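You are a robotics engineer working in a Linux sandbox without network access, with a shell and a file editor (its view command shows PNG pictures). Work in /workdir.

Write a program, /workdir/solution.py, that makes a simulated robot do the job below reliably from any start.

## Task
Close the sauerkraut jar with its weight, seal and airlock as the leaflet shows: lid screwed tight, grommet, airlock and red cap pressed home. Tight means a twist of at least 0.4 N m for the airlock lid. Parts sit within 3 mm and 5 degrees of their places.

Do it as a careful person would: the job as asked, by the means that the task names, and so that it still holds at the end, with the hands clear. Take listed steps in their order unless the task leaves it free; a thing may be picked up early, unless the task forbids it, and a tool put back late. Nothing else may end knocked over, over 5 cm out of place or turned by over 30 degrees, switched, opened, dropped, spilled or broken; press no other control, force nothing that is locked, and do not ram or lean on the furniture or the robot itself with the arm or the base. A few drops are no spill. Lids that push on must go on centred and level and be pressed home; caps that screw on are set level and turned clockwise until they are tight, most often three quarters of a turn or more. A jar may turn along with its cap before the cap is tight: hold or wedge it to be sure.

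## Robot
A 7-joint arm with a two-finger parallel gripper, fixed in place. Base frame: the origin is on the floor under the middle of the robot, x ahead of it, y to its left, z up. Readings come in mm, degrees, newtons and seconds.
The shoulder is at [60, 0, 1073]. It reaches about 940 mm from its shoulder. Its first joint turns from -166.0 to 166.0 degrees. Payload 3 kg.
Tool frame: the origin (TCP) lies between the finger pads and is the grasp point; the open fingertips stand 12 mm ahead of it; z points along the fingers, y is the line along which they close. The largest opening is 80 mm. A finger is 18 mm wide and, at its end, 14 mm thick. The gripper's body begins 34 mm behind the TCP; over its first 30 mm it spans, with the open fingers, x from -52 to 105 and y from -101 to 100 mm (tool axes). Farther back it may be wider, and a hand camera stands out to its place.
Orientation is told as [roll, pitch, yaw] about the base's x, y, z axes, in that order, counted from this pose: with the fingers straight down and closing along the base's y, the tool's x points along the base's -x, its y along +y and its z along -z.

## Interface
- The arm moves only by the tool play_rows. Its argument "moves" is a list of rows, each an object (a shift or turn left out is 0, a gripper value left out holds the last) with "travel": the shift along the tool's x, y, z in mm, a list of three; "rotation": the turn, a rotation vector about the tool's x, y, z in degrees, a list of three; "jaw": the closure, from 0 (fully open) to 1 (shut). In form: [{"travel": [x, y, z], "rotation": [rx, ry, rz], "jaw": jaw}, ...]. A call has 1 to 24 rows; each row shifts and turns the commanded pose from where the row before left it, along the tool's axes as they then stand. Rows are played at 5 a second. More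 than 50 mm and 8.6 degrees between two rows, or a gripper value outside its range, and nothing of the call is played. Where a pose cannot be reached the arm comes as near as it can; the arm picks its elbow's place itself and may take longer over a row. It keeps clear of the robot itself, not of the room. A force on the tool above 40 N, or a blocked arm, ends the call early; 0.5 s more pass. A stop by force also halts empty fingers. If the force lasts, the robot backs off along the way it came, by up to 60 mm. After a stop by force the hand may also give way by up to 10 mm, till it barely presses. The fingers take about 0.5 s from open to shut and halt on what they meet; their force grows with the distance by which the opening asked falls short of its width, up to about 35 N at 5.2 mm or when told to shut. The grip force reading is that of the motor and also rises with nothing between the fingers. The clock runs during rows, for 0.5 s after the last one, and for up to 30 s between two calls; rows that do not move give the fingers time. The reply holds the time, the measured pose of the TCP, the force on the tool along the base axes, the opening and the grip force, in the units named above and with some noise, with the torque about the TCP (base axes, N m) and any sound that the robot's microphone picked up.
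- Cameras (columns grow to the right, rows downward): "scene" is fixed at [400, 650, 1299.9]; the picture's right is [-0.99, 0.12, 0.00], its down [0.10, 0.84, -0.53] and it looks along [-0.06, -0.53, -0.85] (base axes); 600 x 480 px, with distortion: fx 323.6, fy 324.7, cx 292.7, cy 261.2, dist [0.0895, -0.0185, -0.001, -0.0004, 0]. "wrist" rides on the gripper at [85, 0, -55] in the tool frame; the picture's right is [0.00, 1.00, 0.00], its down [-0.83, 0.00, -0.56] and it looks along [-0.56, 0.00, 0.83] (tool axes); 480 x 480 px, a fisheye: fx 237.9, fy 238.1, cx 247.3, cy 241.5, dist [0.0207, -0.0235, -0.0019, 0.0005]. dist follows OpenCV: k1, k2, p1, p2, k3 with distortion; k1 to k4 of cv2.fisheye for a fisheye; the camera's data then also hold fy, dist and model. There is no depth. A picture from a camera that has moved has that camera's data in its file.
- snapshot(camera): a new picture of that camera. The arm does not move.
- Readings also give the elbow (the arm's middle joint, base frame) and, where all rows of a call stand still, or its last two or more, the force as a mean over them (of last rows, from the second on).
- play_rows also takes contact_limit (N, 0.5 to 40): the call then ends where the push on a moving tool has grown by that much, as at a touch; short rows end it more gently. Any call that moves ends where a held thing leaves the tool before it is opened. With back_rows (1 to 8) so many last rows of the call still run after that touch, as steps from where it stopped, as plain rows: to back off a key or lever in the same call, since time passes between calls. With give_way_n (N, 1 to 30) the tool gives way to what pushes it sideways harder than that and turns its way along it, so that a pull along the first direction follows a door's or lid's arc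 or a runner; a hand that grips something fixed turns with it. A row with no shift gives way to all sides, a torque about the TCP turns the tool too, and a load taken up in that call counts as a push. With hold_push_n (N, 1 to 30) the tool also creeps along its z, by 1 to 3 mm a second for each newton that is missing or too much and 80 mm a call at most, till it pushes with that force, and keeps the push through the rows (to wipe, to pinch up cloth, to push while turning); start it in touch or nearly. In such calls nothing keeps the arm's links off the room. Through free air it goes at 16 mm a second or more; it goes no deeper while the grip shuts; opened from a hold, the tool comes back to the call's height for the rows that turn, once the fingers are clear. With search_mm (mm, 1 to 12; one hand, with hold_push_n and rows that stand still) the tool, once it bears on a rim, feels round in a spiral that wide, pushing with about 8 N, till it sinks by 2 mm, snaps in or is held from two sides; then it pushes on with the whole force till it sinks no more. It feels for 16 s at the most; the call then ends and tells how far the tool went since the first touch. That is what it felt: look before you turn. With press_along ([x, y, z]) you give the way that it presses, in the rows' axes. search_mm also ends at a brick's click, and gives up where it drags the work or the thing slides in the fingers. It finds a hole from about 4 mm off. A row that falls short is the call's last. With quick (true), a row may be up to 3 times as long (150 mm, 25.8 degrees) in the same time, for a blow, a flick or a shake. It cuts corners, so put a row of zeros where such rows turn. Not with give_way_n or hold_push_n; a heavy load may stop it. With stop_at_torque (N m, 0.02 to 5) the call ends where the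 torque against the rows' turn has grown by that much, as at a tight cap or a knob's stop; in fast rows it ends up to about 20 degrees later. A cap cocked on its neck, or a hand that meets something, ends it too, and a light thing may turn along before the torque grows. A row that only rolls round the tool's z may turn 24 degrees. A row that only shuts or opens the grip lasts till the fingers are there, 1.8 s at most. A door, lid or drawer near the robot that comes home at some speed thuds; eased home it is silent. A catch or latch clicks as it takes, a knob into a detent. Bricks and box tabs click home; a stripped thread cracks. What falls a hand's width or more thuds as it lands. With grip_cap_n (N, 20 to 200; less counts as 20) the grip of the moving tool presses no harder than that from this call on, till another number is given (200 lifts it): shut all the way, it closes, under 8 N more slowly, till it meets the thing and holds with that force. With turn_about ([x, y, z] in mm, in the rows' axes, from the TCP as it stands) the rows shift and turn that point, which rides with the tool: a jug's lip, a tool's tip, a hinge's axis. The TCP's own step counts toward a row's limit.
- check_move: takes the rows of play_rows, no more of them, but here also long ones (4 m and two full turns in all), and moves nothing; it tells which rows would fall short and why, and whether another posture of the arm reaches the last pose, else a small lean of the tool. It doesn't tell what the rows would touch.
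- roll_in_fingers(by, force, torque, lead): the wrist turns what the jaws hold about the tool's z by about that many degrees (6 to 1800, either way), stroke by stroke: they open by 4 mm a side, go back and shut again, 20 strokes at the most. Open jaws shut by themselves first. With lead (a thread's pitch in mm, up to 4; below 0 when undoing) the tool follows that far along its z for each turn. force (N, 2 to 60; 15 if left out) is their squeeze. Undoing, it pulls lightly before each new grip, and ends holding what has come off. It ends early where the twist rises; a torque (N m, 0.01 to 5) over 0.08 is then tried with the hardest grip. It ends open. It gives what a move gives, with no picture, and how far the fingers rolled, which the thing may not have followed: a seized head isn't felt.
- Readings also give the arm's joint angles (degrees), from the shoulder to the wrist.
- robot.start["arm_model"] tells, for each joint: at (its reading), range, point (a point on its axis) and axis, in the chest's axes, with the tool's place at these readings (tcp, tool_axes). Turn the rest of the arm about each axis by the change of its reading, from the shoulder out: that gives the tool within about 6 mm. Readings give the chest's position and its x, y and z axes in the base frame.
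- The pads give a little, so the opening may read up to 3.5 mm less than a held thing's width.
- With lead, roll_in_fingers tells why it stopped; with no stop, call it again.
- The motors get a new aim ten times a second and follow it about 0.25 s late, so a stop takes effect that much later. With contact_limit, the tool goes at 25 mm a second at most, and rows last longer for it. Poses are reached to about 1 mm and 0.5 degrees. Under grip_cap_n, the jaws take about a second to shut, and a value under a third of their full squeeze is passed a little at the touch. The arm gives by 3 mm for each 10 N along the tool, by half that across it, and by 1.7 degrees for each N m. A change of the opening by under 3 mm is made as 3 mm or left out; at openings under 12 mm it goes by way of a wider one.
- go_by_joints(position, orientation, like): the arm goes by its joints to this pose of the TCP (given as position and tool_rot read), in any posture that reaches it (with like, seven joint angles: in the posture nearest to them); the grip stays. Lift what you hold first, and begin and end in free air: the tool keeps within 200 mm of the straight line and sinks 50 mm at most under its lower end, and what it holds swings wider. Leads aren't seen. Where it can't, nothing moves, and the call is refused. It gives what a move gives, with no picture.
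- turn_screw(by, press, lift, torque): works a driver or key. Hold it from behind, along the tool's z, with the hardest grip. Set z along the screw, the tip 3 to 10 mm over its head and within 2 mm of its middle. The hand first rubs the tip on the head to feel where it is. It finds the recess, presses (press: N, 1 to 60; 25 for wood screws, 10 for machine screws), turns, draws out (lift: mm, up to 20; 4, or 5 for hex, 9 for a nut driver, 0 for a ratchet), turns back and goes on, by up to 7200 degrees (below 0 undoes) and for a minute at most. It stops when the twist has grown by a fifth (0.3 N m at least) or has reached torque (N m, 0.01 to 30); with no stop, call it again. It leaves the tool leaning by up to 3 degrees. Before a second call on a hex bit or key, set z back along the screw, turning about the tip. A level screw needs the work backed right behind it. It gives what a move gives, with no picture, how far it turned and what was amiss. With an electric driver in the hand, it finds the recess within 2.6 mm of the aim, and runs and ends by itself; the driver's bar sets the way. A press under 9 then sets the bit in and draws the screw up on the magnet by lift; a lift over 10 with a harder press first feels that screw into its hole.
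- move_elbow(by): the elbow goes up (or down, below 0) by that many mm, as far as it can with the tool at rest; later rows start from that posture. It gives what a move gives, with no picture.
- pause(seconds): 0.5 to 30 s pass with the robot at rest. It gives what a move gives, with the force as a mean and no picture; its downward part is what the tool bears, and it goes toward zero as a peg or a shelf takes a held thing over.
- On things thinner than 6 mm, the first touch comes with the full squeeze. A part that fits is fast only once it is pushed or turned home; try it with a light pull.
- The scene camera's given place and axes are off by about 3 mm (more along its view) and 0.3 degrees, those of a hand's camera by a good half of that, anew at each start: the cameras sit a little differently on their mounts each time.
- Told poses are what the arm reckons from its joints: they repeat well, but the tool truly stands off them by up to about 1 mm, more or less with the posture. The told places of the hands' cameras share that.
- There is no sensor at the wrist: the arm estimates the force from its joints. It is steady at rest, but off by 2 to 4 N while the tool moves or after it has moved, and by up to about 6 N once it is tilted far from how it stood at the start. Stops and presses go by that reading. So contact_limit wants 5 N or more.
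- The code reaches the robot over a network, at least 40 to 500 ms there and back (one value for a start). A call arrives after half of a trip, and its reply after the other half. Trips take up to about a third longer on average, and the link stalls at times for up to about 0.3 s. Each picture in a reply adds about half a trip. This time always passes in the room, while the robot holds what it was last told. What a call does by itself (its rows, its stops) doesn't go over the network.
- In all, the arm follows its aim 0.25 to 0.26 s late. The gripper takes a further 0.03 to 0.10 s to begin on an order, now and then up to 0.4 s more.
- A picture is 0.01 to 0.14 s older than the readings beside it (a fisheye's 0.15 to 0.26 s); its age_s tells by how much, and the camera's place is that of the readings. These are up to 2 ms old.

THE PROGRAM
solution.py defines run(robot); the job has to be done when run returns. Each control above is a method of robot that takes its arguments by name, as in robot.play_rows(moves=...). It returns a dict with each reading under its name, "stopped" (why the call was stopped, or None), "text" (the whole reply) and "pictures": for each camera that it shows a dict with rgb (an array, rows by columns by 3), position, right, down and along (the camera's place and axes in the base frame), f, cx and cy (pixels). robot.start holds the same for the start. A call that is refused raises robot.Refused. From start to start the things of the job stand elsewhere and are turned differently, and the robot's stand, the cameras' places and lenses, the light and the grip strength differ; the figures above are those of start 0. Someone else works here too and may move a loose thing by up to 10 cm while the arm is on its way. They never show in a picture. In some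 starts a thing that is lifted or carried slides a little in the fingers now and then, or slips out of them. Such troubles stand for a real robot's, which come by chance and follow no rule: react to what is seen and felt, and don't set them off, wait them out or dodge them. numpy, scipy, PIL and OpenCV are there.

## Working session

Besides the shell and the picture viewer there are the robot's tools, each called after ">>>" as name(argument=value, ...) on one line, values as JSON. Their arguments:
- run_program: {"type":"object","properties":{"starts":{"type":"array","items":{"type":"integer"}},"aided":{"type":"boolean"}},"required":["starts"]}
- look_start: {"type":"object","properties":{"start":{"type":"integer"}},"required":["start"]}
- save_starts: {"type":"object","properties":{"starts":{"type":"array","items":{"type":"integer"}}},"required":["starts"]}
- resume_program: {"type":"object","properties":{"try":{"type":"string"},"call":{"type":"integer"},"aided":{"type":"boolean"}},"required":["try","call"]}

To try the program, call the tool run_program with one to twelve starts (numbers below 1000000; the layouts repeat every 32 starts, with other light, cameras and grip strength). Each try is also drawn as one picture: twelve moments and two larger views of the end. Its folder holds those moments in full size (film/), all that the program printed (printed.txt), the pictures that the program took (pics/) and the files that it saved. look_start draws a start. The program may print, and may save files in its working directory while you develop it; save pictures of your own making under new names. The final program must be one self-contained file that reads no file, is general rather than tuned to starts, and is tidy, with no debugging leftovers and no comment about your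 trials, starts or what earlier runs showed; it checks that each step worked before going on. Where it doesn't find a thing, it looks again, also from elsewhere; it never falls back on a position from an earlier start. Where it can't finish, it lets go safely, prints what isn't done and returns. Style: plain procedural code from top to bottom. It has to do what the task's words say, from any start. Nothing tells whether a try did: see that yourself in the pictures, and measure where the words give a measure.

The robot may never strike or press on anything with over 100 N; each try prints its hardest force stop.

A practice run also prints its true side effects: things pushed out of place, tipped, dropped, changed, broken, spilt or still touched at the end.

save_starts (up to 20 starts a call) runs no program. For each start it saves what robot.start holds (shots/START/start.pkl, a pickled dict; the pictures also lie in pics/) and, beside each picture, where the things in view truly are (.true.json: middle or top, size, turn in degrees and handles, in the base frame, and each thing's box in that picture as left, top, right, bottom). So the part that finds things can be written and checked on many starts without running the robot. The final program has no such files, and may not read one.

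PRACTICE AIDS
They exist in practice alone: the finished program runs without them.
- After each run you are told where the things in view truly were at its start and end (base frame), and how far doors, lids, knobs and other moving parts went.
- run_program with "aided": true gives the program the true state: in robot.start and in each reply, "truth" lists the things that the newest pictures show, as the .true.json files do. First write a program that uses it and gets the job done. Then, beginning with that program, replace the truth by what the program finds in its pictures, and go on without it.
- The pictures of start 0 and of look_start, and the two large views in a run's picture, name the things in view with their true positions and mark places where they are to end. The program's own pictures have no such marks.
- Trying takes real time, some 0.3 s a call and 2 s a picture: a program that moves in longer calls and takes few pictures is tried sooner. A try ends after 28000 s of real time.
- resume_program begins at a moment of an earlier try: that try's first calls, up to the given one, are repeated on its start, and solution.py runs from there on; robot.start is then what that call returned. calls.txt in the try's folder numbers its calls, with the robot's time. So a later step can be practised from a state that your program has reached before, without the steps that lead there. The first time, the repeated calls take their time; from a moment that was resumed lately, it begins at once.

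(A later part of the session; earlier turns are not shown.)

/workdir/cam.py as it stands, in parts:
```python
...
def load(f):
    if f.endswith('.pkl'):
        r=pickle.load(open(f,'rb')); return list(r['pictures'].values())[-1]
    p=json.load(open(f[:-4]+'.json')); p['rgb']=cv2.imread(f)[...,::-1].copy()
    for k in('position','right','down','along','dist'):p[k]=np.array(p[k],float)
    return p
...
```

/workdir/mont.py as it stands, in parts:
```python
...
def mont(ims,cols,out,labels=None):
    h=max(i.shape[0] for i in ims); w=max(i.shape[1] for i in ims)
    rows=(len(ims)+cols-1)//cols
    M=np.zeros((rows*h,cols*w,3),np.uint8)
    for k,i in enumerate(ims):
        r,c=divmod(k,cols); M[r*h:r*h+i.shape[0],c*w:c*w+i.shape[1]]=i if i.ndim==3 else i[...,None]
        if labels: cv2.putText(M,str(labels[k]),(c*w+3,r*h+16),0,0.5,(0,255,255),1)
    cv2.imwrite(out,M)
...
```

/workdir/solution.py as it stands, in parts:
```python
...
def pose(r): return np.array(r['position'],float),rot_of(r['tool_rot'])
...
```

View /workdir/tmp/a.png

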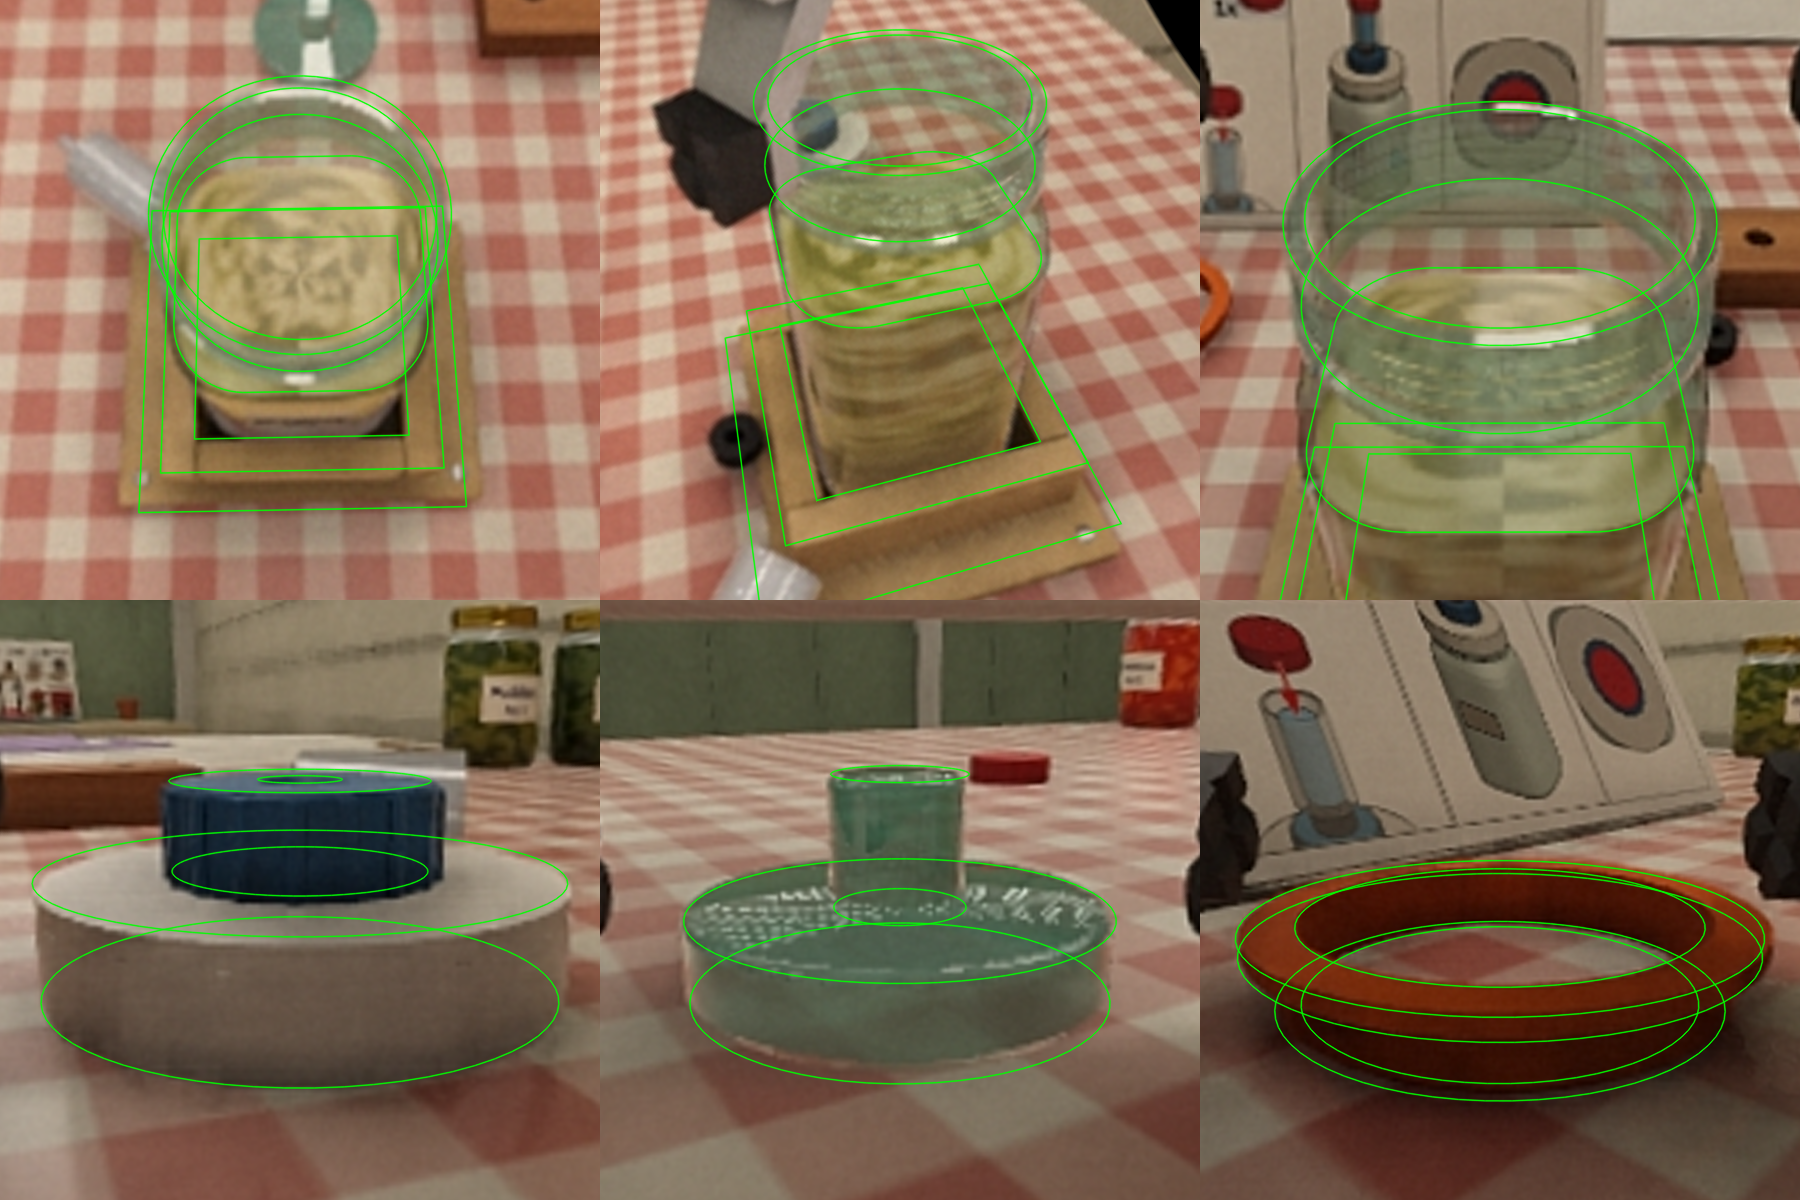

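```bash
cd /workdir
cat > p1_base.py <<'E'
"""Close the sauerkraut jar: weight, seal, lid, grommet, airlock body, float, cap.

Lengths are in mm, angles in degrees, forces in N; positions are in the base frame.
"""
from types import SimpleNamespace

import cv2
import numpy as np
from scipy.optimize import least_squares
from scipy.spatial.transform import Rotation

TABLE = 740.0
TRAVEL = 1100.0
UP = np.array([0.0, 0.0, 1.0])
TOOL_DOWN = np.diag([-1.0, 1.0, -1.0])

now = SimpleNamespace(robot=None, reply=None)
arm = SimpleNamespace()
room = SimpleNamespace(parts={}, jar=None, jar_yaw=0.0, stack=[], maps=[])


class Trouble(Exception):
    """A step went wrong in a way that another attempt may put right."""


# ---------------------------------------------------------------- geometry

def unit(v):
    return v / np.linalg.norm(v, axis=-1, keepdims=True)


def turn(axis, degrees):
    return Rotation.from_rotvec(np.radians(degrees) * np.asarray(axis, float)).as_matrix()


def heading(degrees):
    return turn(UP, degrees)[:, 0]


def azimuth(v):
    return np.degrees(np.arctan2(v[1], v[0]))


def angle_between(a, b):
    return np.degrees(np.arccos(np.clip(a @ b, -1, 1)))


def least_turn(a, b):
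    """The smallest rotation that takes direction a to direction b."""
    return Rotation.align_vectors([b], [a])[0].as_matrix()


def tool_axes(yaw, lean=0.0):
    """Fingers down, camera looking toward yaw; a positive lean points the fingers that way too."""
    return turn(UP, yaw) @ turn([0, 1, 0], -lean) @ TOOL_DOWN


# ---------------------------------------------------------------- moving

def act(call, **arguments):
    now.reply = getattr(now.robot, call)(**arguments)
    return now.reply


def tool_pose():
    told = Rotation.from_euler("xyz", now.reply["tool_rot"], degrees=True).as_matrix()
    return np.array(now.reply["position"], float), told @ TOOL_DOWN


def move(goal, axes=None, step=40.0, **limits):
    """Go straight to a pose. Returns why the arm stopped early, or None."""
    place, old = tool_pose()
    spin = Rotation.from_matrix(old.T @ (old if axes is None else axes)).as_rotvec(degrees=True)
    count = int(np.ceil(max(1, np.linalg.norm(goal - place) / step, np.linalg.norm(spin) / 8)))
    rows = []
    for k in range(count):
        row_axes = old @ Rotation.from_rotvec(spin * k / count, degrees=True).as_matrix()
        rows.append({"travel": (row_axes.T @ (goal - place) / count).tolist(),
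                     "rotation": (spin / count).tolist()})
    for k in range(0, count, 24):
        if act("play_rows", moves=rows[k:k + 24], **limits)["stopped"]:
            return now.reply["stopped"]
    return None


def rise(height, **limits):
    return move(tool_pose()[0] + height * UP, **limits)


def set_jaws(opening, **limits):
    act("play_rows", moves=[{"jaw": float(np.clip(1 - opening / 80, 0, 1))}], **limits)
    return now.reply["opening"]
E
cat > p2_plan.py <<'E'


# ---------------------------------------------------------------- the arm's model

def learn_arm(start):
    """Keep the joint axes, and cover the arm's links with balls that include a safety margin."""
    model, chest = start["arm_model"], np.array(start["chest position"])
    arm.at = np.array(model["at"])
    arm.low, arm.high = np.array(model["range"]).T
    arm.points, arm.axes = np.array(model["point"]) + chest, unit(np.array(model["axis"]))
    arm.tcp, arm.tool = np.array(model["tcp"]) + chest, np.array(model["tool_axes"]).T
    elbow, wrist, flange = arm.points[[3, 4, 6]]
    forearm, hinge, spindle = arm.axes[4:]
    out = unit(np.cross(spindle, np.cross(flange - wrist, spindle)))
    balls = [(3, elbow + 50 * side * arm.axes[3], 60) for side in (-1, 1)]
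    balls += [(4, wrist - back * forearm + side * hinge, radius) for back, side, radius in (
        (310, 0, 60), (250, 0, 58), (200, 20, 54), (160, 55, 42), (115, 80, 36), (60, 85, 42),
        (0, 80, 52), (0, 40, 52))]
    balls += [(5, wrist + far * out + down * spindle, 49) for far, down in (
        (0, 0), (45, 0), (88, -30), (88, 15), (88, 55))]
    arm.balls = [(link, centre, radius + 10) for link, centre, radius in balls]


def hand_balls(opening):
    """Rows of x, y, z, radius in the tool frame, margins included; the fingers come first."""
    balls = [(x, side * (opening / 2 + out), z, radius) for side in (-1, 1) for x, out, z, radius in (
        (-3, 7, 5, 7), (3, 7, 5, 7), (0, 8, -8, 10), (0, 14, -24, 14))]
    balls += [(0, y, -54, 25) for y in range(-81, 82, 27)]
    balls += [(0, y, -76, 36) for y in range(-70, 71, 35)]
    balls += [(-40, y, z, 17) for y in (-14, 14) for z in (-54, -80)]
    balls += [(93, 0, -65, 29), (55, 0, -88, 17), (0, 0, -120, 52), (0, -62, -122, 36), (0, 70, -112, 30)]
    return np.array(balls, float)


def forward(joints):
    """Tool poses, and each link's motion since the start, for rows of joint angles."""
    axes, shift, links = np.tile(np.eye(3), (len(joints), 1, 1)), np.zeros((len(joints), 3)), []
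    for j in range(7):
        step = turn(arm.axes[j], joints[:, j, None] - arm.at[j])
        shift = shift + np.einsum("nij,nj->ni", axes, arm.points[j] - step @ arm.points[j])
        axes = axes @ step
        links.append((axes, shift))
    return axes @ arm.tcp + shift, axes @ arm.tool, links


def inverse(places, axes, joints, rounds):
    """The nearest joint angles that give these poses, and the errors that remain."""
    for _ in range(rounds):
        at, facing, links = forward(joints)
        error = np.hstack([places - at, 200 * Rotation.from_matrix(axes @ facing.swapaxes(1, 2)).as_rotvec()])
        jacobian = np.zeros((len(joints), 6, 7))
        for j, (link_axes, shift) in enumerate(links):
            line = link_axes @ arm.axes[j]
            jacobian[:, :3, j] = np.cross(line, at - link_axes @ arm.points[j] - shift)
            jacobian[:, 3:, j] = 200 * line
        pull = np.linalg.solve(jacobian @ jacobian.swapaxes(1, 2) + 100 * np.eye(6), error[..., None])
        change = np.degrees(jacobian.swapaxes(1, 2) @ pull)[..., 0]
        change /= np.maximum(1, abs(change).max(axis=1, keepdims=True) / 25)
        joints = np.clip(joints + change, arm.low + 3, arm.high - 3)
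    return joints, np.linalg.norm(error, axis=1)


# ---------------------------------------------------------------- keeping clear

def solid(foot, axes, low, high, radius, half=(0.0, 0.0)):
    """A cylinder, or with half sizes a box with round corners, along the third of its axes."""
    return foot, axes, low, high, radius, np.array(half)


def solids_of(name, foot, axis):
    return [solid(foot, least_turn(UP, axis), low, high, radius) for radius, low, high in SHAPES[name]]


def obstacles(without=None):
    solids = [piece for name, part in room.parts.items() if name != without
              for piece in solids_of(name, part.foot, part.axis)]
    if room.jar is not None:
        axes = turn(UP, room.jar_yaw)
        solids += [solid(room.jar, axes, 0, 8, 0, (71, 84)), solid(room.jar, axes, 0, 41, 0, (62, 62)),
                   solid(room.jar, axes, 0, 150, 26, (19, 19)), solid(room.jar, axes, 0, RIM, 43)]
    return solids


def gaps(points, solids):
    """Distances from points to the table, to these solids and to all that is on the map."""
    gap = points[..., 2] - TABLE
    for foot, axes, low, high, radius, half in solids:
        local = (points - foot) @ axes
        aside = np.hypot(*np.moveaxis(np.maximum(abs(local[..., :2]) - half, 0), -1, 0)) - radius
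        beyond = np.maximum(low - local[..., 2], local[..., 2] - high)
        gap = np.minimum(gap, np.hypot(np.maximum(aside, 0), np.maximum(beyond, 0)))
    for distances, height in room.maps:
        cell = np.clip((points[..., :2] - MAP_CORNER) / MAP_CELL, 0, MAP_SIZE - 1).astype(int)
        above = np.maximum(points[..., 2] - TABLE - height, 0)
        gap = np.minimum(gap, np.hypot(distances[cell[..., 1], cell[..., 0]], above))
    return gap


def hand_gap(places, axes, balls, solids):
    """The least room that the hand has at each pose. The fingers need less of it than the rest."""
    points = places[:, None] + balls[:, :3] @ axes.swapaxes(1, 2)
    gap = gaps(points, solids) - balls[:, 3]
    fingers = gaps(points[:, :8] + 1.5 * UP, solids) - balls[:8, 3]
    return np.minimum(gap[:, 8:].min(axis=1), np.where(fingers < 0, fingers, 12 + 4 * fingers).min(axis=1))


def arm_gap(joints, balls, solids):
    places, axes, links = forward(joints)
    points = np.stack([links[link][0] @ centre + links[link][1] for link, centre, _ in arm.balls], axis=1)
    gap = gaps(points, solids) - [radius for _, _, radius in arm.balls]
    return np.minimum(gap.min(axis=1), hand_gap(places, axes, balls, solids))


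def follow(joints, places, axes, balls, solids, steps):
    """Try straight moves on the model: the joints at their ends, and the least room on the way."""
    first, facing, _ = forward(joints)
    spin = Rotation.from_matrix(axes @ facing.swapaxes(1, 2)).as_rotvec()
    least = np.full(len(joints), np.inf)
    for share in np.arange(1, steps + 1) / steps:
        before = joints
        joints, error = inverse(first + share * (places - first),
                                Rotation.from_rotvec(share * spin).as_matrix() @ facing, joints, 4)
        failed = (error > 2) | (abs(joints - before).max(axis=1) > 35) | (joints[:, 3] < 28)
        least = np.minimum(least, np.where(failed, -100, arm_gap(joints, balls, solids)))
    return joints, least


def overhead(places, axes):
    """Places at travelling height over these, drawn in toward the shoulder as far as the reach needs."""
    high = np.column_stack([places[:, :2], np.maximum(places[:, 2], TRAVEL)])
    wrist = high - 207 * axes[:, :, 2] - arm.points[0]
    flat = np.linalg.norm(wrist[:, :2], axis=1)
    most = np.sqrt(np.maximum(765 ** 2 - wrist[:, 2] ** 2, 1))
    high[:, :2] -= unit(wrist[:, :2]) * np.maximum(flat - most, 0)[:, None]
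    return high


def plan(poses, balls, solids, hover, most=70):
    """Routes from overhead down to poses given as (place, axes, cost), the best route first.

    Each pose is tried from the present posture, and from postures with the elbow swung aside.
    """
    places, axes, costs = (np.array(column) for column in zip(*poses))
    room_left = hand_gap(places, axes, balls, solids)
    order = np.argsort(costs + 30 * np.exp(-np.maximum(room_left, 0) / 10))
    order = order[room_left[order] > 0][:most]
    if not len(order):
        return []
    present = np.array(now.reply["joint angles"])
    high = overhead(places[order], axes[order])
    direct, direct_gap = follow(np.tile(present, (len(order), 1)), high, axes[order], balls, solids, 14)
    swings = np.repeat([0, -35, 35, -70, 70], len(order))
    index = np.tile(order, 5)
    bearing = azimuth((places[index] - arm.points[0]).T)
    roll = (bearing - azimuth(axes[index, :, 1].T) + 90 + 225) % 360 - 225
    seeds = np.column_stack([bearing - 0.6 * swings, 0 * swings + 35, swings, 0 * swings + 90,
                             -0.6 * swings, 0 * swings + 55, roll])
    swung, error = inverse(np.tile(high, (5, 1)), axes[index], seeds, 25)
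    swung_gap = np.where(error < 2, np.inf, -100)
    for share in np.linspace(0.1, 1, 8):
        swung_gap = np.minimum(swung_gap, arm_gap(present + share * (swung - present), balls, solids))
    index = np.concatenate([order, index])
    top, least = np.vstack([direct, swung]), np.concatenate([direct_gap, swung_gap])
    by_joints = np.arange(len(top)) >= len(order)
    joints, gap = follow(top, places[index] + hover * UP, axes[index], balls, solids, 8)
    joints, last_gap = follow(joints, places[index], axes[index], balls, solids, 3)
    least = np.minimum(least, np.minimum(gap, last_gap))
    slack = np.minimum(joints - arm.low, arm.high - joints).min(axis=1)
    total = (costs[index] + 30 * np.exp(-np.maximum(least, 0) / 10) + 20 * np.exp(-slack / 10) + 4 * by_joints
             + 15 * np.exp(-(joints[:, 3] - 28) / 12) + 0.01 * abs(top - present).sum(axis=1))
    return [SimpleNamespace(choice=index[k], place=places[index[k]], axes=axes[index[k]], cost=total[k],
                            posture=top[k] if by_joints[k] else None, hover=hover, gap=least[k], joints=joints[k])
            for k in np.argsort(total) if least[k] > 0]


def go_overhead():
    place, axes = tool_pose()
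    if place[2] < TRAVEL - 5:
        if place[2] < TABLE + 100:
            rise(50, step=25)
        move(overhead(tool_pose()[0][None], axes[None])[0])


def take_route(routes):
    """Travel to the hovering place of the first of these routes that the arm accepts."""
    for route in routes[:8]:
        high = overhead(route.place[None], route.axes[None])[0]
        if route.posture is None:
            stopped = move(high, route.axes)
        else:
            angles = Rotation.from_matrix(route.axes @ TOOL_DOWN).as_euler("xyz", degrees=True)
            try:
                stopped = act("go_by_joints", position=high.tolist(), orientation=angles.tolist(),
                              like=route.posture.tolist())["stopped"]
            except now.robot.Refused:
                continue
        stopped = stopped or move(route.place + route.hover * UP, route.axes)
        if stopped:
            raise Trouble(stopped)
        if np.linalg.norm(tool_pose()[0] - route.place - route.hover * UP) > 4:
            raise Trouble("the arm fell short")
        return route
    raise Trouble("there is no clear way")
E
cat > dev0.py <<'E'

import pickle,time
np.set_printoptions(precision=1,suppress=True,linewidth=200)
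RIM=176.
SHAPES={'weight':[(35,0,12),(10.5,12,36)],'seal':[(36,0,10),(41.5,10,13)],'lid':[(46.5,0,20),(24.5,20,37)],
 'grommet':[(7,0,10),(12,10,19)],'body':[(4.5,0,22),(17,22,84)],'float':[(11,0,50)],'cap':[(20,0,13)]}
def truth():
    return {t['name'].split()[-1]:t for t in now.reply.get('truth',[])}
def snap(name=None):
    r=now.robot.snapshot(camera='wrist');r['reply']={k:v for k,v in now.reply.items() if k!='pictures'}
    if name: pickle.dump(r,open(name+'.pkl','wb'))
    return r
def tell(tag,part=None):
    r=now.reply
    t=[(x['centre'],x['tilt'],x['yaw']) for x in r.get('truth',[]) if part and x['name'].endswith(part)]
    extra={k:v for k,v in r.items() if k not in('stopped','text','truth','pictures','clock','position','tool_rot','ft_force','torque','opening','finger_force','joint angles','elbow','chest position','chest axes','mean force',"joints allow a turn about the tool's z of")}
    print(tag,r['clock'],r['position'],'F',r['ft_force'],'T',r['torque'],'open',r['opening'],r['finger_force'],(r['stopped'] or '')[:90],t,extra or '')
GRIP={'weight':(30,21),'seal':(20.5,8),'lid':(34,49),'grommet':(23,24),'float':(51,22),'cap':(13.5,40)}
def dpick(name):
    part=room.parts[name];h,w=GRIP[name];poses=[];op=min(80,w+24)
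    for lean in(0,15,-15,30,-30):
        for yaw in range(0,360,15):
            R=tool_axes(yaw,lean);tip=12*np.cos(np.radians(lean))+9*abs(np.sin(np.radians(lean)))
            p=part.foot+(h-12+tip)*UP
            if name=='seal':p=p+37*R[:,1]
            poses.append((p,R,abs(lean)))
    go_overhead();t=time.time();routes=plan(poses,hand_balls(op),obstacles(name)+room.stack,50)
    r=take_route(routes);print('plan',name,round(time.time()-t,1),len(routes),r.cost,r.gap,r.posture,r.joints,now.reply['joint angles'],now.reply['tool_rot'])
    set_jaws(op);snap(name+'_hover');move(r.place,r.axes,step=15);tell('down',name);set_jaws(0);tell('shut',name)
    p,R=tool_pose();held=(R.T@(part.foot-p),R.T@part.axis);del room.parts[name]
    rise(40,step=10);snap(name+'_held');tell('lift',name)
    return held
def dbring(name,held,foot,hover=15):
    base=least_turn(held[1],UP)@np.eye(3) if False else None
    _,R=tool_pose();R=least_turn(R@held[1],UP)@R
    poses=[(foot-turn(UP,y)@R@held[0],turn(UP,y)@R,0) for y in range(0,360,15)]
    go_overhead();routes=plan(poses,hand_balls(now.reply['opening']),obstacles()+room.stack,hover)
    r=take_route(routes);print('bring',name,len(routes),r.cost,r.gap,r.posture,now.reply['tool_rot']);snap(name+'_over');tell('over',name)
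    return r
def setup26(robot):
    now.robot,now.reply=robot,robot.start;learn_arm(robot.start)
    room.jar=np.array([595.,50,740])
    for n,c in dict(weight=(440,160),seal=(754,223),lid=(549,-131),grommet=(731,-46),float=(658,210),cap=(627,373)).items():
        room.parts[n]=SimpleNamespace(foot=np.array([*c,740.]),axis=UP)
    a=-heading(63);room.parts['body']=SimpleNamespace(foot=np.array([704,-206,757.])-42*a,axis=a)
E
cat > dev.py <<'E'
def run(robot):
    setup26(robot);J=room.jar
    held=dpick('weight');r=dbring('weight',held,J+180*UP)
    rise(-75,step=5,contact_limit=6);tell('touch','weight');set_jaws(32);tell('rel');rise(90,step=15);snap('weight_in');tell('after','weight')
    held=dpick('seal');r=dbring('seal',held,J+180*UP)
    rise(-35,step=3,contact_limit=6);tell('touch','seal');snap('seal_touch');set_jaws(20);tell('rel');rise(50,step=10);snap('seal_in');tell('after','seal')
    held=dpick('lid');r=dbring('lid',held,J+182*UP)
    rise(-45,step=3,contact_limit=6);tell('touch','lid');snap('lid_touch')
    print(now.reply['text'])
E
cat p1_base.py p2_plan.py dev0.py dev.py > solution.py
```

```text
(no output)
```

>>> run_program(starts=[26], aided=true)

```text
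start 26: the program ran to its end; ended at 70 s after 53 calls; force stops 0; side effects: kj lid is still touched; picture: runs/007_start26/film.png
truly, at the start (base frame, mm): glass pickling weight middle [440.0, 160.0, 758.0], turned 167.0 degrees; jar seal middle [754.0, 223.0, 746.0], turned 80.0 degrees; airlock float middle [658.0, 210.0, 765.0], turned 80.0 degrees; airlock lid middle [549.0, -131.0, 758.0], turned 157.0 degrees; rubber grommet middle [731.0, -46.0, 749.0], turned -78.0 degrees; airlock body middle [704.0, -206.0, 757.0], turned 63.0 degrees; airlock cap middle [627.0, 373.0, 746.0], turned 11.0 degrees; sauerkraut jar middle [595.0, 50.0, 832.0], turned -90.0 degrees; drying block middle [795.0, -110.0, 752.0], turned -90.0 degrees
truly, at the end (base frame, mm): glass pickling weight middle [597.0, 51.0, 884.0], turned 151.0 degrees; jar seal middle [735.0, 249.0, 746.0], turned 81.0 degrees; airlock float middle [658.0, 210.0, 765.0], turned 80.0 degrees; airlock lid middle [596.0, 49.0, 932.0], turned 174.0 degrees; rubber grommet middle [731.0, -46.0, 749.0], turned -78.0 degrees; airlock cap middle [627.0, 373.0, 746.0], turned 11.0 degrees; sauerkraut jar middle [596.0, 50.0, 832.0], turned -90.0 degrees; drying block middle [795.0, -110.0, 752.0], turned -90.0 degrees; airlock leaflet middle [929.0, 204.0, 873.0], turned -89.0 degrees
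en 7.4 44.9  [([754.0, 224.0, 786.0], 0, 80.0)] 
bring seal 122 1.4315696874564816 52.690217448875515 None [0.2, 0.2, -29.8]
over 43.9 [614.0, 81.7, 955.4] F [0.5, 0.7, 1.1] T [-0.07, 0.17, 0.02] open 0.0 34.6  [([735.0, 249.0, 746.0], 0, 81.0)] 
touch 46.9 [613.7, 82.1, 928.3] F [-0.2, 0.1, 1.4] T [-0.16, 0.03, 0.16] open 0.0 34.6 stopped in row 11: the force on the tool changed by as much as was asked; the commanded po [([735.0, 249.0, 746.0], 0, 81.0)] {'stopped in row 11': "the force on the tool changed by as much as was asked; the commanded pose now lies on the row's line, as far along as the tool got"}
rel 48.0 [613.7, 82.1, 928.3] F [-0.1, 0.0, 1.1] T [-0.15, 0.04, 0.16] open 19.9 0.0  [] 
after 49.6 [613.5, 81.8, 978.8] F [-0.8, 0.6, -3.0] T [-0.16, -0.04, 0.01] open 19.9 0.2  [([735.0, 249.0, 746.0], 0, 81.0)] 
plan lid 3.2 339 2.381780212879999 30.347642440986633 None [  1.9  27.9 -14.1 133.7  19.4  20.1  31.1] [5.1, 20.2, -18.4, 135.9, 14.2, 25.6, 34.7] [-0.2, -0.1, -59.7]
down 58.3 [549.4, -130.4, 775.3] F [0.3, 0.4, 1.1] T [-0.13, 0.22, 0.11] open 72.5 0.1  [([549.0, -131.0, 758.0], 0, 157.0)] 
shut 59.8 [549.4, -131.0, 774.5] F [0.0, -0.6, 1.3] T [-0.02, 0.13, 0.05] open 48.8 44.9  [([550.0, -132.0, 759.0], 0, 157.0)] 
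lift 61.2 [549.1, -130.7, 814.6] F [0.6, 0.0, -1.9] T [-0.05, 0.16, 0.15] open 48.8 44.7  [([550.0, -131.0, 799.0], 0, 157.0)] 
bring lid 123 0.6132638610007044 69.45207532708878 None [0.2, 0.3, -45.3]
over 67.5 [595.4, 48.9, 971.5] F [0.3, 1.6, 0.7] T [-0.17, 0.18, 0.09] open 48.8 45.4  [([596.0, 49.0, 955.0], 0, 172.0)] 
touch 70.1 [595.6, 49.4, 947.8] F [0.3, 0.7, 2.3] T [-0.16, 0.09, 0.18] open 48.4 43.9 stopped in row 10: the force on the tool changed by as much as was asked; the commanded po [([596.0, 49.0, 932.0], 2, 174.0)] {'stopped in row 10': "the force on the tool changed by as much as was asked; the commanded pose now lies on the row's line, as far along as the tool got"}
clock: 70.1
position: [595.6, 49.4, 947.8]
tool_rot: [0.2, 0.3, -45.3]
ft_force: [0.3, 0.7, 2.3]
torque: [-0.16, 0.09, 0.18]
opening: 48.4
finger_force: 43.9
joint angles: [15.6, 8.0, -10.4, 128.3, 2.6, 43.9, 48.7]
elbow: [184.1, 19.0, 1375.0]
joints allow a turn about the tool's z of: [70.0, -260.0]
chest position: [-0.1, -0.2, 1073.0]
chest axes: [[1.0, 0.0, 0.0], [0.0, 1.0, 0.0], [0.0, 0.0, 1.0]]
stopped in row 10: the force on the tool changed by as much as was asked; the commanded pose now lies on the row's line, as far along as the tool got
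```

```bash
cd /workdir; head -14 runs/007_start26/printed.txt | cut -c1-250; python3 - <<'E'
from cam import *; from mont import mont
N=['weight_hover','weight_held','weight_over','weight_in','seal_hover','seal_held','lid_held','lid_over']
mont([load(f'runs/007_start26/{n}.pkl')['rgb'][...,::-1] for n in N],4,'tmp/a.png',N)
E
```

```text
plan weight 4.0 273 3.0288009469043757 58.1798042083923 None [ 27.8  19.5  -3.4 151.5   7.2   9.1   2.6] [28.3, 9.7, -4.9, 153.6, 2.3, 16.7, 6.5] [-0.2, -0.2, 14.8]
down 10.0 [439.9, 160.5, 769.3] F [0.9, 1.2, 0.4] T [-0.14, 0.24, 0.15] open 44.9 0.0  [([440.0, 160.0, 758.0], 0, 167.0)] 
shut 11.5 [439.8, 160.5, 769.2] F [0.8, 1.5, 0.8] T [-0.18, 0.23, 0.12] open 21.8 44.7  [([440.0, 160.0, 758.0], 0, 166.0)] 
lift 12.9 [440.0, 159.9, 809.1] F [-0.2, 1.5, -1.7] T [-0.18, 0.08, 0.1] open 21.8 45.0  [([440.0, 160.0, 798.0], 0, 166.0)] 
bring weight 126 0.9473934745684408 62.19993883179825 None [0.1, -0.3, 0.3]
over 19.5 [595.9, 50.0, 964.0] F [1.4, 0.3, -0.2] T [-0.19, 0.22, 0.01] open 21.8 44.7  [([596.0, 50.0, 953.0], 0, 151.0)] 
touch 23.5 [596.4, 50.7, 895.3] F [0.4, 0.5, -1.7] T [-0.02, 0.13, 0.09] open 21.8 45.1 stopped in row 15: the force on the tool changed by as much as was asked; the commanded po [([597.0, 51.0, 884.0], 0, 151.0)] {'stopped in row 15': "the force on 
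rel 24.5 [596.1, 50.3, 898.9] F [-4.5, -1.1, 6.1] T [-0.03, -0.06, 0.24] open 29.2 0.1  [] 
after 26.3 [596.7, 50.6, 984.7] F [-0.2, 0.6, -0.3] T [-0.09, 0.07, 0.06] open 32.0 0.1  [([596.0, 52.0, 884.0], 0, 151.0)] 
plan seal 3.6 312 2.8211248192056066 43.74300594965621 None [24.3 61.1 -5.9 69.6  6.7 49.6 32.1] [24.9, 55.6, -6.7, 71.7, 6.7, 53.1, 32.3] [-0.2, 0.0, -15.2]
down 34.9 [764.0, 258.5, 760.4] F [0.6, -0.2, 0.5] T [-0.04, 0.21, 0.12] open 32.0 0.1  [([754.0, 223.0, 746.0], 0, 80.0)] 
shut 35.9 [763.9, 258.4, 760.1] F [0.9, -0.2, 0.2] T [-0.1, 0.24, 0.08] open 7.4 44.8  [([754.0, 223.0, 747.0], 0, 80.0)] 
lift 37.3 [763.7, 259.2, 799.9] F [0.1, 0.0, -0.6] T [0.09, 0.15, 0.04] open 7.4 44.9  [([754.0, 224.0, 786.0], 0, 80.0)] 
bring seal 122 1.4315696874564816 52.690217448875515 None [0.2, 0.2, -29.8]
```

View /workdir/tmp/a.png

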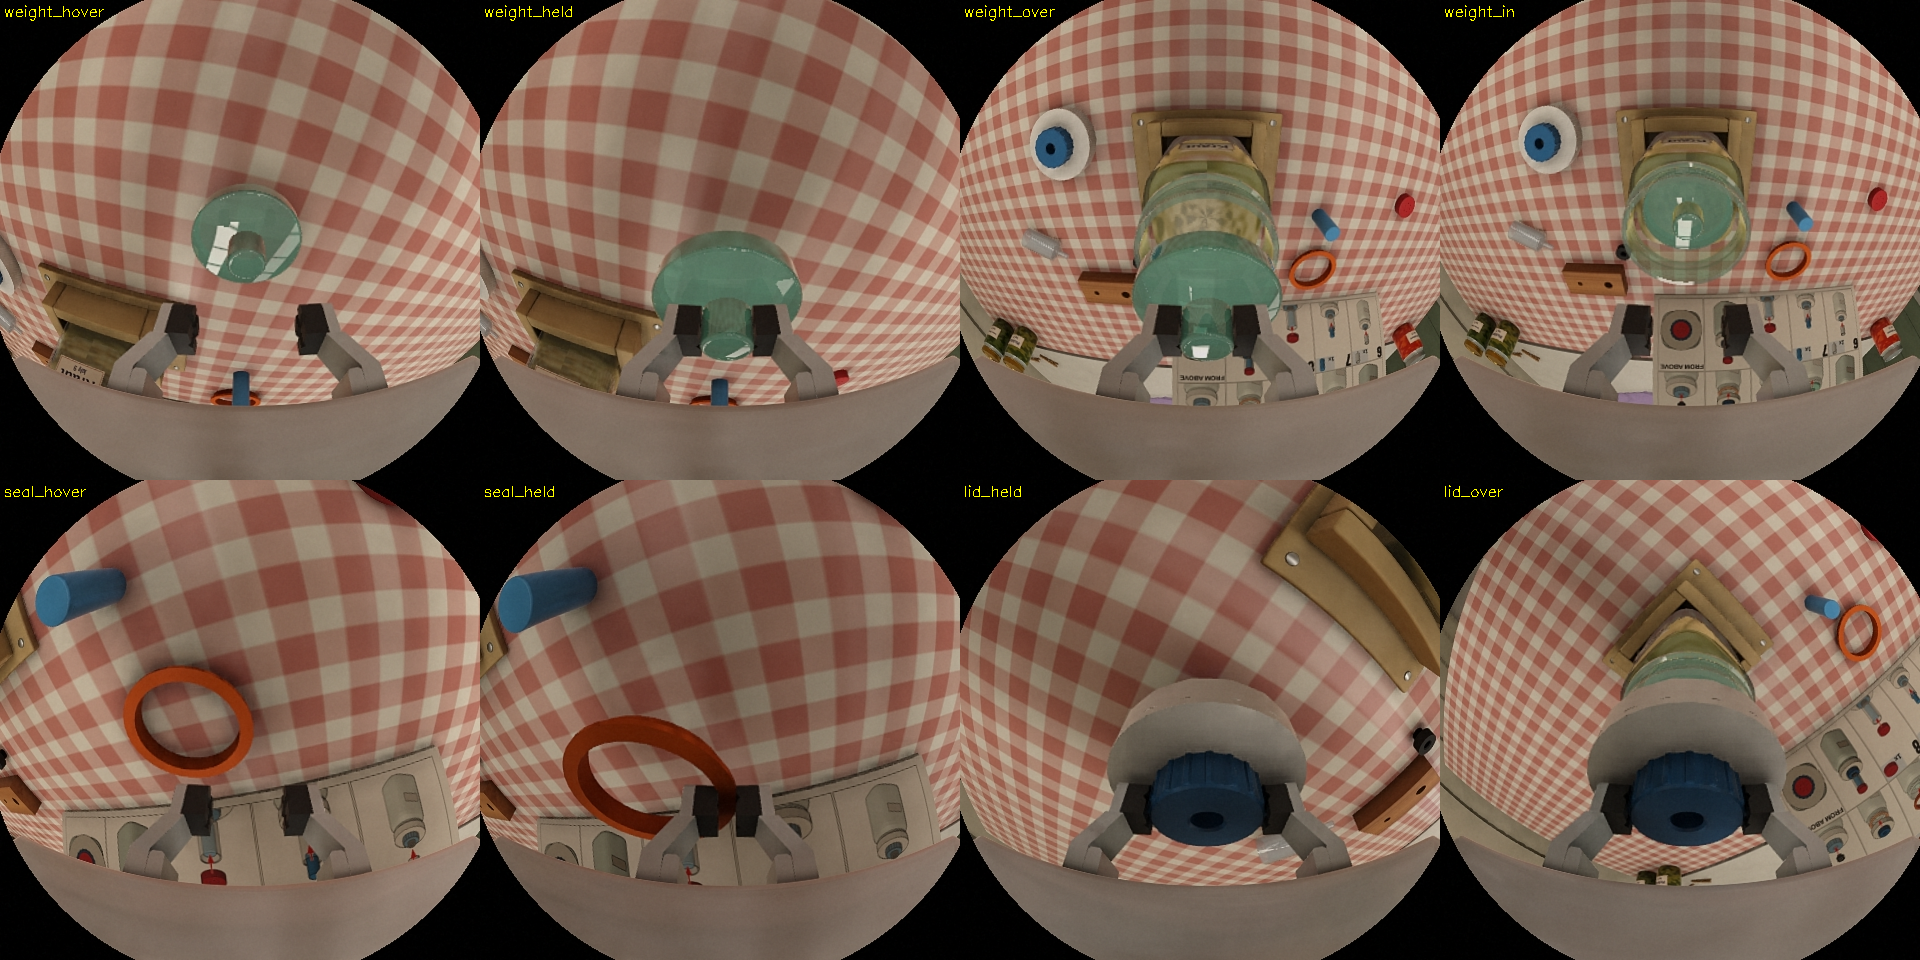

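```bash
cd /workdir; cat >> dev0.py <<'E'
_act=act
def act(call,**a):
    r=_act(call,**a)
    if r['stopped']:print('   STOP',call,r['clock'],r['position'],r['opening'],r['stopped'][:150])
    for l in r['text'].split('\n'):
        if 'sound' in l or 'hear' in l or 'microph' in l: print('   SOUND',l)
    return r
E
sed -i "s/GRIP={'weight':(30,21)/GRIP={'weight':(36,21)/" dev0.py
cat > dev.py <<'E'
def run(robot):
    setup26(robot);J=room.jar
    held=dpick('weight');r=dbring('weight',held,J+180*UP)
    rise(-75,step=5,contact_limit=6);tell('touch','weight');set_jaws(28);tell('rel');rise(90,step=15);snap('weight_in');tell('after','weight')
    held=dpick('seal');r=dbring('seal',held,J+180*UP)
    rise(-35,step=3,contact_limit=6);tell('touch','seal');snap('seal_touch');set_jaws(20);tell('rel');rise(50,step=10);snap('seal_in');tell('after','seal')
    held=dpick('lid');r=dbring('lid',held,J+182*UP)
    rise(-45,step=3,contact_limit=6);tell('touch','lid');snap('lid_touch')
E
cat p1_base.py p2_plan.py dev0.py dev.py > solution.py; sed -n 24,34p runs/007_start26/calls.txt
```

```text
24 34.9 s play_rows
25 35.9 s play_rows
26 37.3 s play_rows
27 37.4 s snapshot
28 38.4 s play_rows
29 40.4 s play_rows
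30 42.5 s play_rows
31 43.9 s play_rows
32 44.0 s snapshot
33 46.9 s play_rows
34 47.0 s snapshot
```

>>> run_program(starts=[26,58], aided=true)

```text
start 26: the program ran to its end; ended at 72 s after 53 calls; force stops 0; side effects: kj lid is still touched; picture: runs/008_start26/film.png
truly, at the start (base frame, mm): glass pickling weight middle [440.0, 160.0, 758.0], turned 167.0 degrees; jar seal middle [754.0, 223.0, 746.0], turned 80.0 degrees; airlock float middle [658.0, 210.0, 765.0], turned 80.0 degrees; airlock lid middle [549.0, -131.0, 758.0], turned 157.0 degrees; rubber grommet middle [731.0, -46.0, 749.0], turned -78.0 degrees; airlock body middle [704.0, -206.0, 757.0], turned 63.0 degrees; airlock cap middle [627.0, 373.0, 746.0], turned 11.0 degrees; sauerkraut jar middle [595.0, 50.0, 832.0], turned -90.0 degrees; drying block middle [795.0, -110.0, 752.0], turned -90.0 degrees
truly, at the end (base frame, mm): glass pickling weight middle [595.0, 50.0, 884.0], turned 151.0 degrees; airlock float middle [658.0, 210.0, 765.0], turned 80.0 degrees; airlock lid middle [595.0, 50.0, 931.0], turned 173.0 degrees; rubber grommet middle [731.0, -46.0, 749.0], turned -78.0 degrees; airlock cap middle [627.0, 373.0, 746.0], turned 11.0 degrees; sauerkraut jar middle [595.0, 50.0, 832.0], turned -90.0 degrees; drying block middle [795.0, -110.0, 752.0], turned -90.0 degrees; airlock leaflet middle [929.0, 204.0, 873.0], turned -89.0 degrees
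5] F [1.6, 0.6, 0.2] T [-0.1, 0.3, -0.07] open 7.4 45.1  [([754.0, 223.0, 747.0], 0, 81.0)] 
lift 38.5 [764.0, 258.9, 800.0] F [1.4, -0.4, -1.1] T [-0.02, 0.27, -0.1] open 7.4 44.9  [([754.0, 224.0, 786.0], 0, 81.0)] 
bring seal 122 1.4162789334408896 53.49961169873211 None [-0.1, 0.0, -30.3]
over 45.1 [615.0, 81.9, 956.6] F [0.7, 0.4, 0.5] T [-0.1, 0.21, 0.03] open 7.4 45.4  [([596.0, 50.0, 943.0], 0, 66.0)] 
   STOP play_rows 48.3 [615.2, 82.3, 926.6] 7.4 stopped in row 12: the force on the tool changed by as much as was asked; the commanded pose now lies on the row's line, as far along as the tool got
touch 48.3 [615.2, 82.3, 926.6] F [0.3, 0.2, 2.2] T [-0.15, 0.2, 0.2] open 7.4 44.8 stopped in row 12: the force on the tool changed by as much as was asked; the commanded po [([596.0, 51.0, 913.0], 0, 66.0)] {'stopped in row 12': "the force on the tool changed by as much as was asked; the commanded pose now lies on the row's line, as far along as the tool got"}
rel 49.4 [615.2, 82.2, 926.6] F [0.4, 0.2, 1.3] T [-0.14, 0.21, 0.2] open 20.7 0.0  [] 
after 51.0 [615.3, 82.0, 976.5] F [1.5, -0.4, -1.2] T [0.13, 0.23, 0.13] open 20.7 0.2  [([596.0, 51.0, 912.0], 0, 66.0)] 
plan lid 3.4 336 3.0073597557262923 26.79020128962769 None [  5.2  28.4 -17.  133.5  23.1  20.7  28.4] [8.9, 20.7, -21.8, 135.5, 17.4, 26.4, 32.5] [-0.1, 0.2, -59.9]
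down 59.9 [549.5, -130.9, 774.7] F [-0.3, -0.5, 1.6] T [0.07, 0.11, 0.13] open 73.3 0.1  [([549.0, -131.0, 758.0], 0, 157.0)] 
shut 61.4 [549.4, -130.8, 774.4] F [0.7, -0.4, -0.3] T [0.04, 0.2, 0.19] open 48.8 45.2  [([550.0, -131.0, 759.0], 0, 158.0)] 
lift 62.8 [548.8, -131.0, 815.0] F [1.4, 1.1, -2.0] T [-0.06, 0.16, 0.07] open 48.8 44.6  [([549.0, -131.0, 799.0], 0, 158.0)] 
bring lid 123 0.6197541136455464 69.39993879938982 None [0.2, -0.1, -45.3]
over 69.0 [595.4, 49.7, 971.0] F [0.2, 0.1, 1.8] T [-0.01, 0.1, 0.32] open 48.8 44.9  [([595.0, 50.0, 955.0], 0, 172.0)] 
   STOP play_rows 71.7 [595.2, 50.1, 946.3] 48.8 stopped in row 10: the force on the tool changed by as much as was asked; the commanded pose now lies on the row's line, as far along as the tool got
touch 71.7 [595.2, 50.1, 946.3] F [1.3, 0.0, 2.0] T [-0.04, 0.24, 0.1] open 48.8 44.9 stopped in row 10: the force on the tool changed by as much as was asked; the commanded po [([595.0, 50.0, 931.0], 0, 173.0)] {'stopped in row 10': "the force on the tool changed by as much as was asked; the commanded pose now lies on the row's line, as far along as the tool got"}

start 58: the program ran to its end; ended at 85 s after 52 calls; force stops 0; side effects: kj lid is still touched; picture: runs/008_start58/film.png
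truly, at the start (base frame, mm): glass pickling weight middle [440.0, 160.0, 758.0], turned 167.0 degrees; jar seal middle [754.0, 223.0, 746.0], turned 80.0 degrees; airlock float middle [658.0, 210.0, 765.0], turned 80.0 degrees; airlock lid middle [549.0, -131.0, 758.0], turned 157.0 degrees; rubber grommet middle [731.0, -46.0, 749.0], turned -78.0 degrees; airlock body middle [704.0, -206.0, 757.0], turned 63.0 degrees; airlock cap middle [627.0, 373.0, 746.0], turned 11.0 degrees; sauerkraut jar middle [595.0, 50.0, 832.0], turned -90.0 degrees
truly, at the end (base frame, mm): glass pickling weight middle [596.0, 49.0, 884.0], turned 166.0 degrees; airlock float middle [658.0, 210.0, 765.0], turned 80.0 degrees; airlock lid middle [594.0, 49.0, 931.0], turned 170.0 degrees; rubber grommet middle [731.0, -46.0, 749.0], turned -78.0 degrees; airlock body middle [704.0, -206.0, 757.0], turned 63.0 degrees; airlock cap middle [627.0, 373.0, 746.0], turned 11.0 degrees; sauerkraut jar middle [594.0, 49.0, 832.0], turned -90.0 degrees; drying block middle [795.0, -110.0, 752.0], turned -90.0 degrees; airlock leaflet middle [929.0, 204.0, 873.0], turned -89.0 degrees
, 0.1, -0.3] T [-0.13, 0.21, -0.15] open 7.8 34.3  [([754.0, 223.0, 747.0], 0, 80.0)] 
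lift 43.6 [763.9, 258.0, 800.2] F [1.2, 1.7, -0.1] T [-0.16, 0.21, -0.23] open 7.8 34.0  [([754.0, 222.0, 786.0], 0, 80.0)] 
bring seal 122 1.6605242351708405 53.22851725257708 None [0.3, -0.4, -29.8]
over 52.8 [613.5, 81.1, 955.7] F [0.4, 0.1, 0.9] T [0.07, 0.13, -0.05] open 7.8 34.0  [([595.0, 49.0, 942.0], 0, 66.0)] 
   STOP play_rows 56.4 [613.3, 81.2, 928.2] 7.8 stopped in row 12: the force on the tool changed by as much as was asked; the commanded pose now lies on the row's line, as far along as the tool got
touch 56.4 [613.3, 81.2, 928.2] F [1.1, 0.3, 1.6] T [0.03, 0.2, -0.04] open 7.8 33.6 stopped in row 12: the force on the tool changed by as much as was asked; the commanded po [([595.0, 49.0, 914.0], 0, 66.0)] {'stopped in row 12': "the force on the tool changed by as much as was asked; the commanded pose now lies on the row's line, as far along as the tool got"}
rel 58.0 [613.3, 81.2, 928.2] F [1.6, 0.3, 0.6] T [0.02, 0.18, -0.05] open 19.7 0.2  [] 
after 59.8 [613.9, 82.1, 978.5] F [0.3, 0.2, 0.0] T [0.03, 0.06, -0.12] open 19.7 0.1  [([595.0, 49.0, 912.0], 0, 66.0)] 
plan lid 3.7 338 1.1173917946153529 50.50252120451236 None [-20.3  26.9   4.4 134.3  -6.1  19.   34.4] [-21.9, 19.5, 6.4, 135.7, -4.7, 24.9, 33.1] [0.1, 0.1, -44.7]
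down 70.2 [548.2, -131.1, 774.0] F [0.5, 0.7, 1.7] T [-0.02, 0.06, -0.03] open 72.6 0.0  [([549.0, -131.0, 758.0], 0, 157.0)] 
shut 71.9 [548.2, -131.0, 774.2] F [0.4, 0.5, 1.7] T [-0.03, 0.03, -0.04] open 48.9 34.1  [([549.0, -132.0, 759.0], 0, 157.0)] 
lift 73.5 [548.5, -130.9, 814.3] F [1.8, 2.1, -1.0] T [-0.21, 0.18, -0.19] open 48.9 34.1  [([549.0, -132.0, 799.0], 1, 157.0)] 
bring lid 124 0.6097713211892224 69.10534681073125 None [0.3, -0.1, -30.3]
over 80.7 [594.1, 49.5, 971.3] F [1.3, 2.1, -0.4] T [-0.35, 0.04, -0.15] open 48.9 33.6  [([595.0, 49.0, 956.0], 0, 172.0)] 
   STOP play_rows 84.0 [593.8, 49.6, 947.0] 48.6 stopped in row 10: the force on the tool changed by as much as was asked; the commanded pose now lies on the row's line, as far along as the tool got
touch 84.0 [593.8, 49.6, 947.0] F [0.2, 2.0, 0.7] T [-0.09, 0.11, 0.0] open 48.6 33.5 stopped in row 10: the force on the tool changed by as much as was asked; the commanded po [([594.0, 49.0, 931.0], 0, 170.0)] {'stopped in row 10': "the force on the tool changed by as much as was asked; the commanded pose now lies on the row's line, as far along as the tool got"}
```

```bash
cd /workdir; cat > dev.py <<'E'
def run(robot):
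    setup26(robot);J=room.jar
    for n in('weight','seal','lid'):del room.parts[n]
    for stroke in range(4):
        room_left=110-now.reply['joint angles'][6]
        for k in range(int(min(room_left,300)//40)):
            act('play_rows',moves=[{'rotation':[0,0,8]}]*5,hold_push_n=6,stop_at_torque=0.55)
            r=now.robot.snapshot(camera='scene') if False else None
            tell(f'turn j7={now.reply["joint angles"][6]}','lid')
            if now.reply['stopped']:break
        if now.reply['stopped']:break
        set_jaws(70);act('play_rows',moves=[{'rotation':[0,0,-20]}]*10);set_jaws(0);tell('regrip','lid')
    for k in range(4):
        act('play_rows',moves=[{'rotation':[0,0,2]}]*2);tell(f'more j7={now.reply["joint angles"][6]}','lid')
    set_jaws(70);tell('open','lid');rise(40);snap('lid_on');tell('up','lid');print(truth()['jar'])
E
cat p1_base.py p2_plan.py dev0.py dev.py > solution.py
```

```text
(no output)
```

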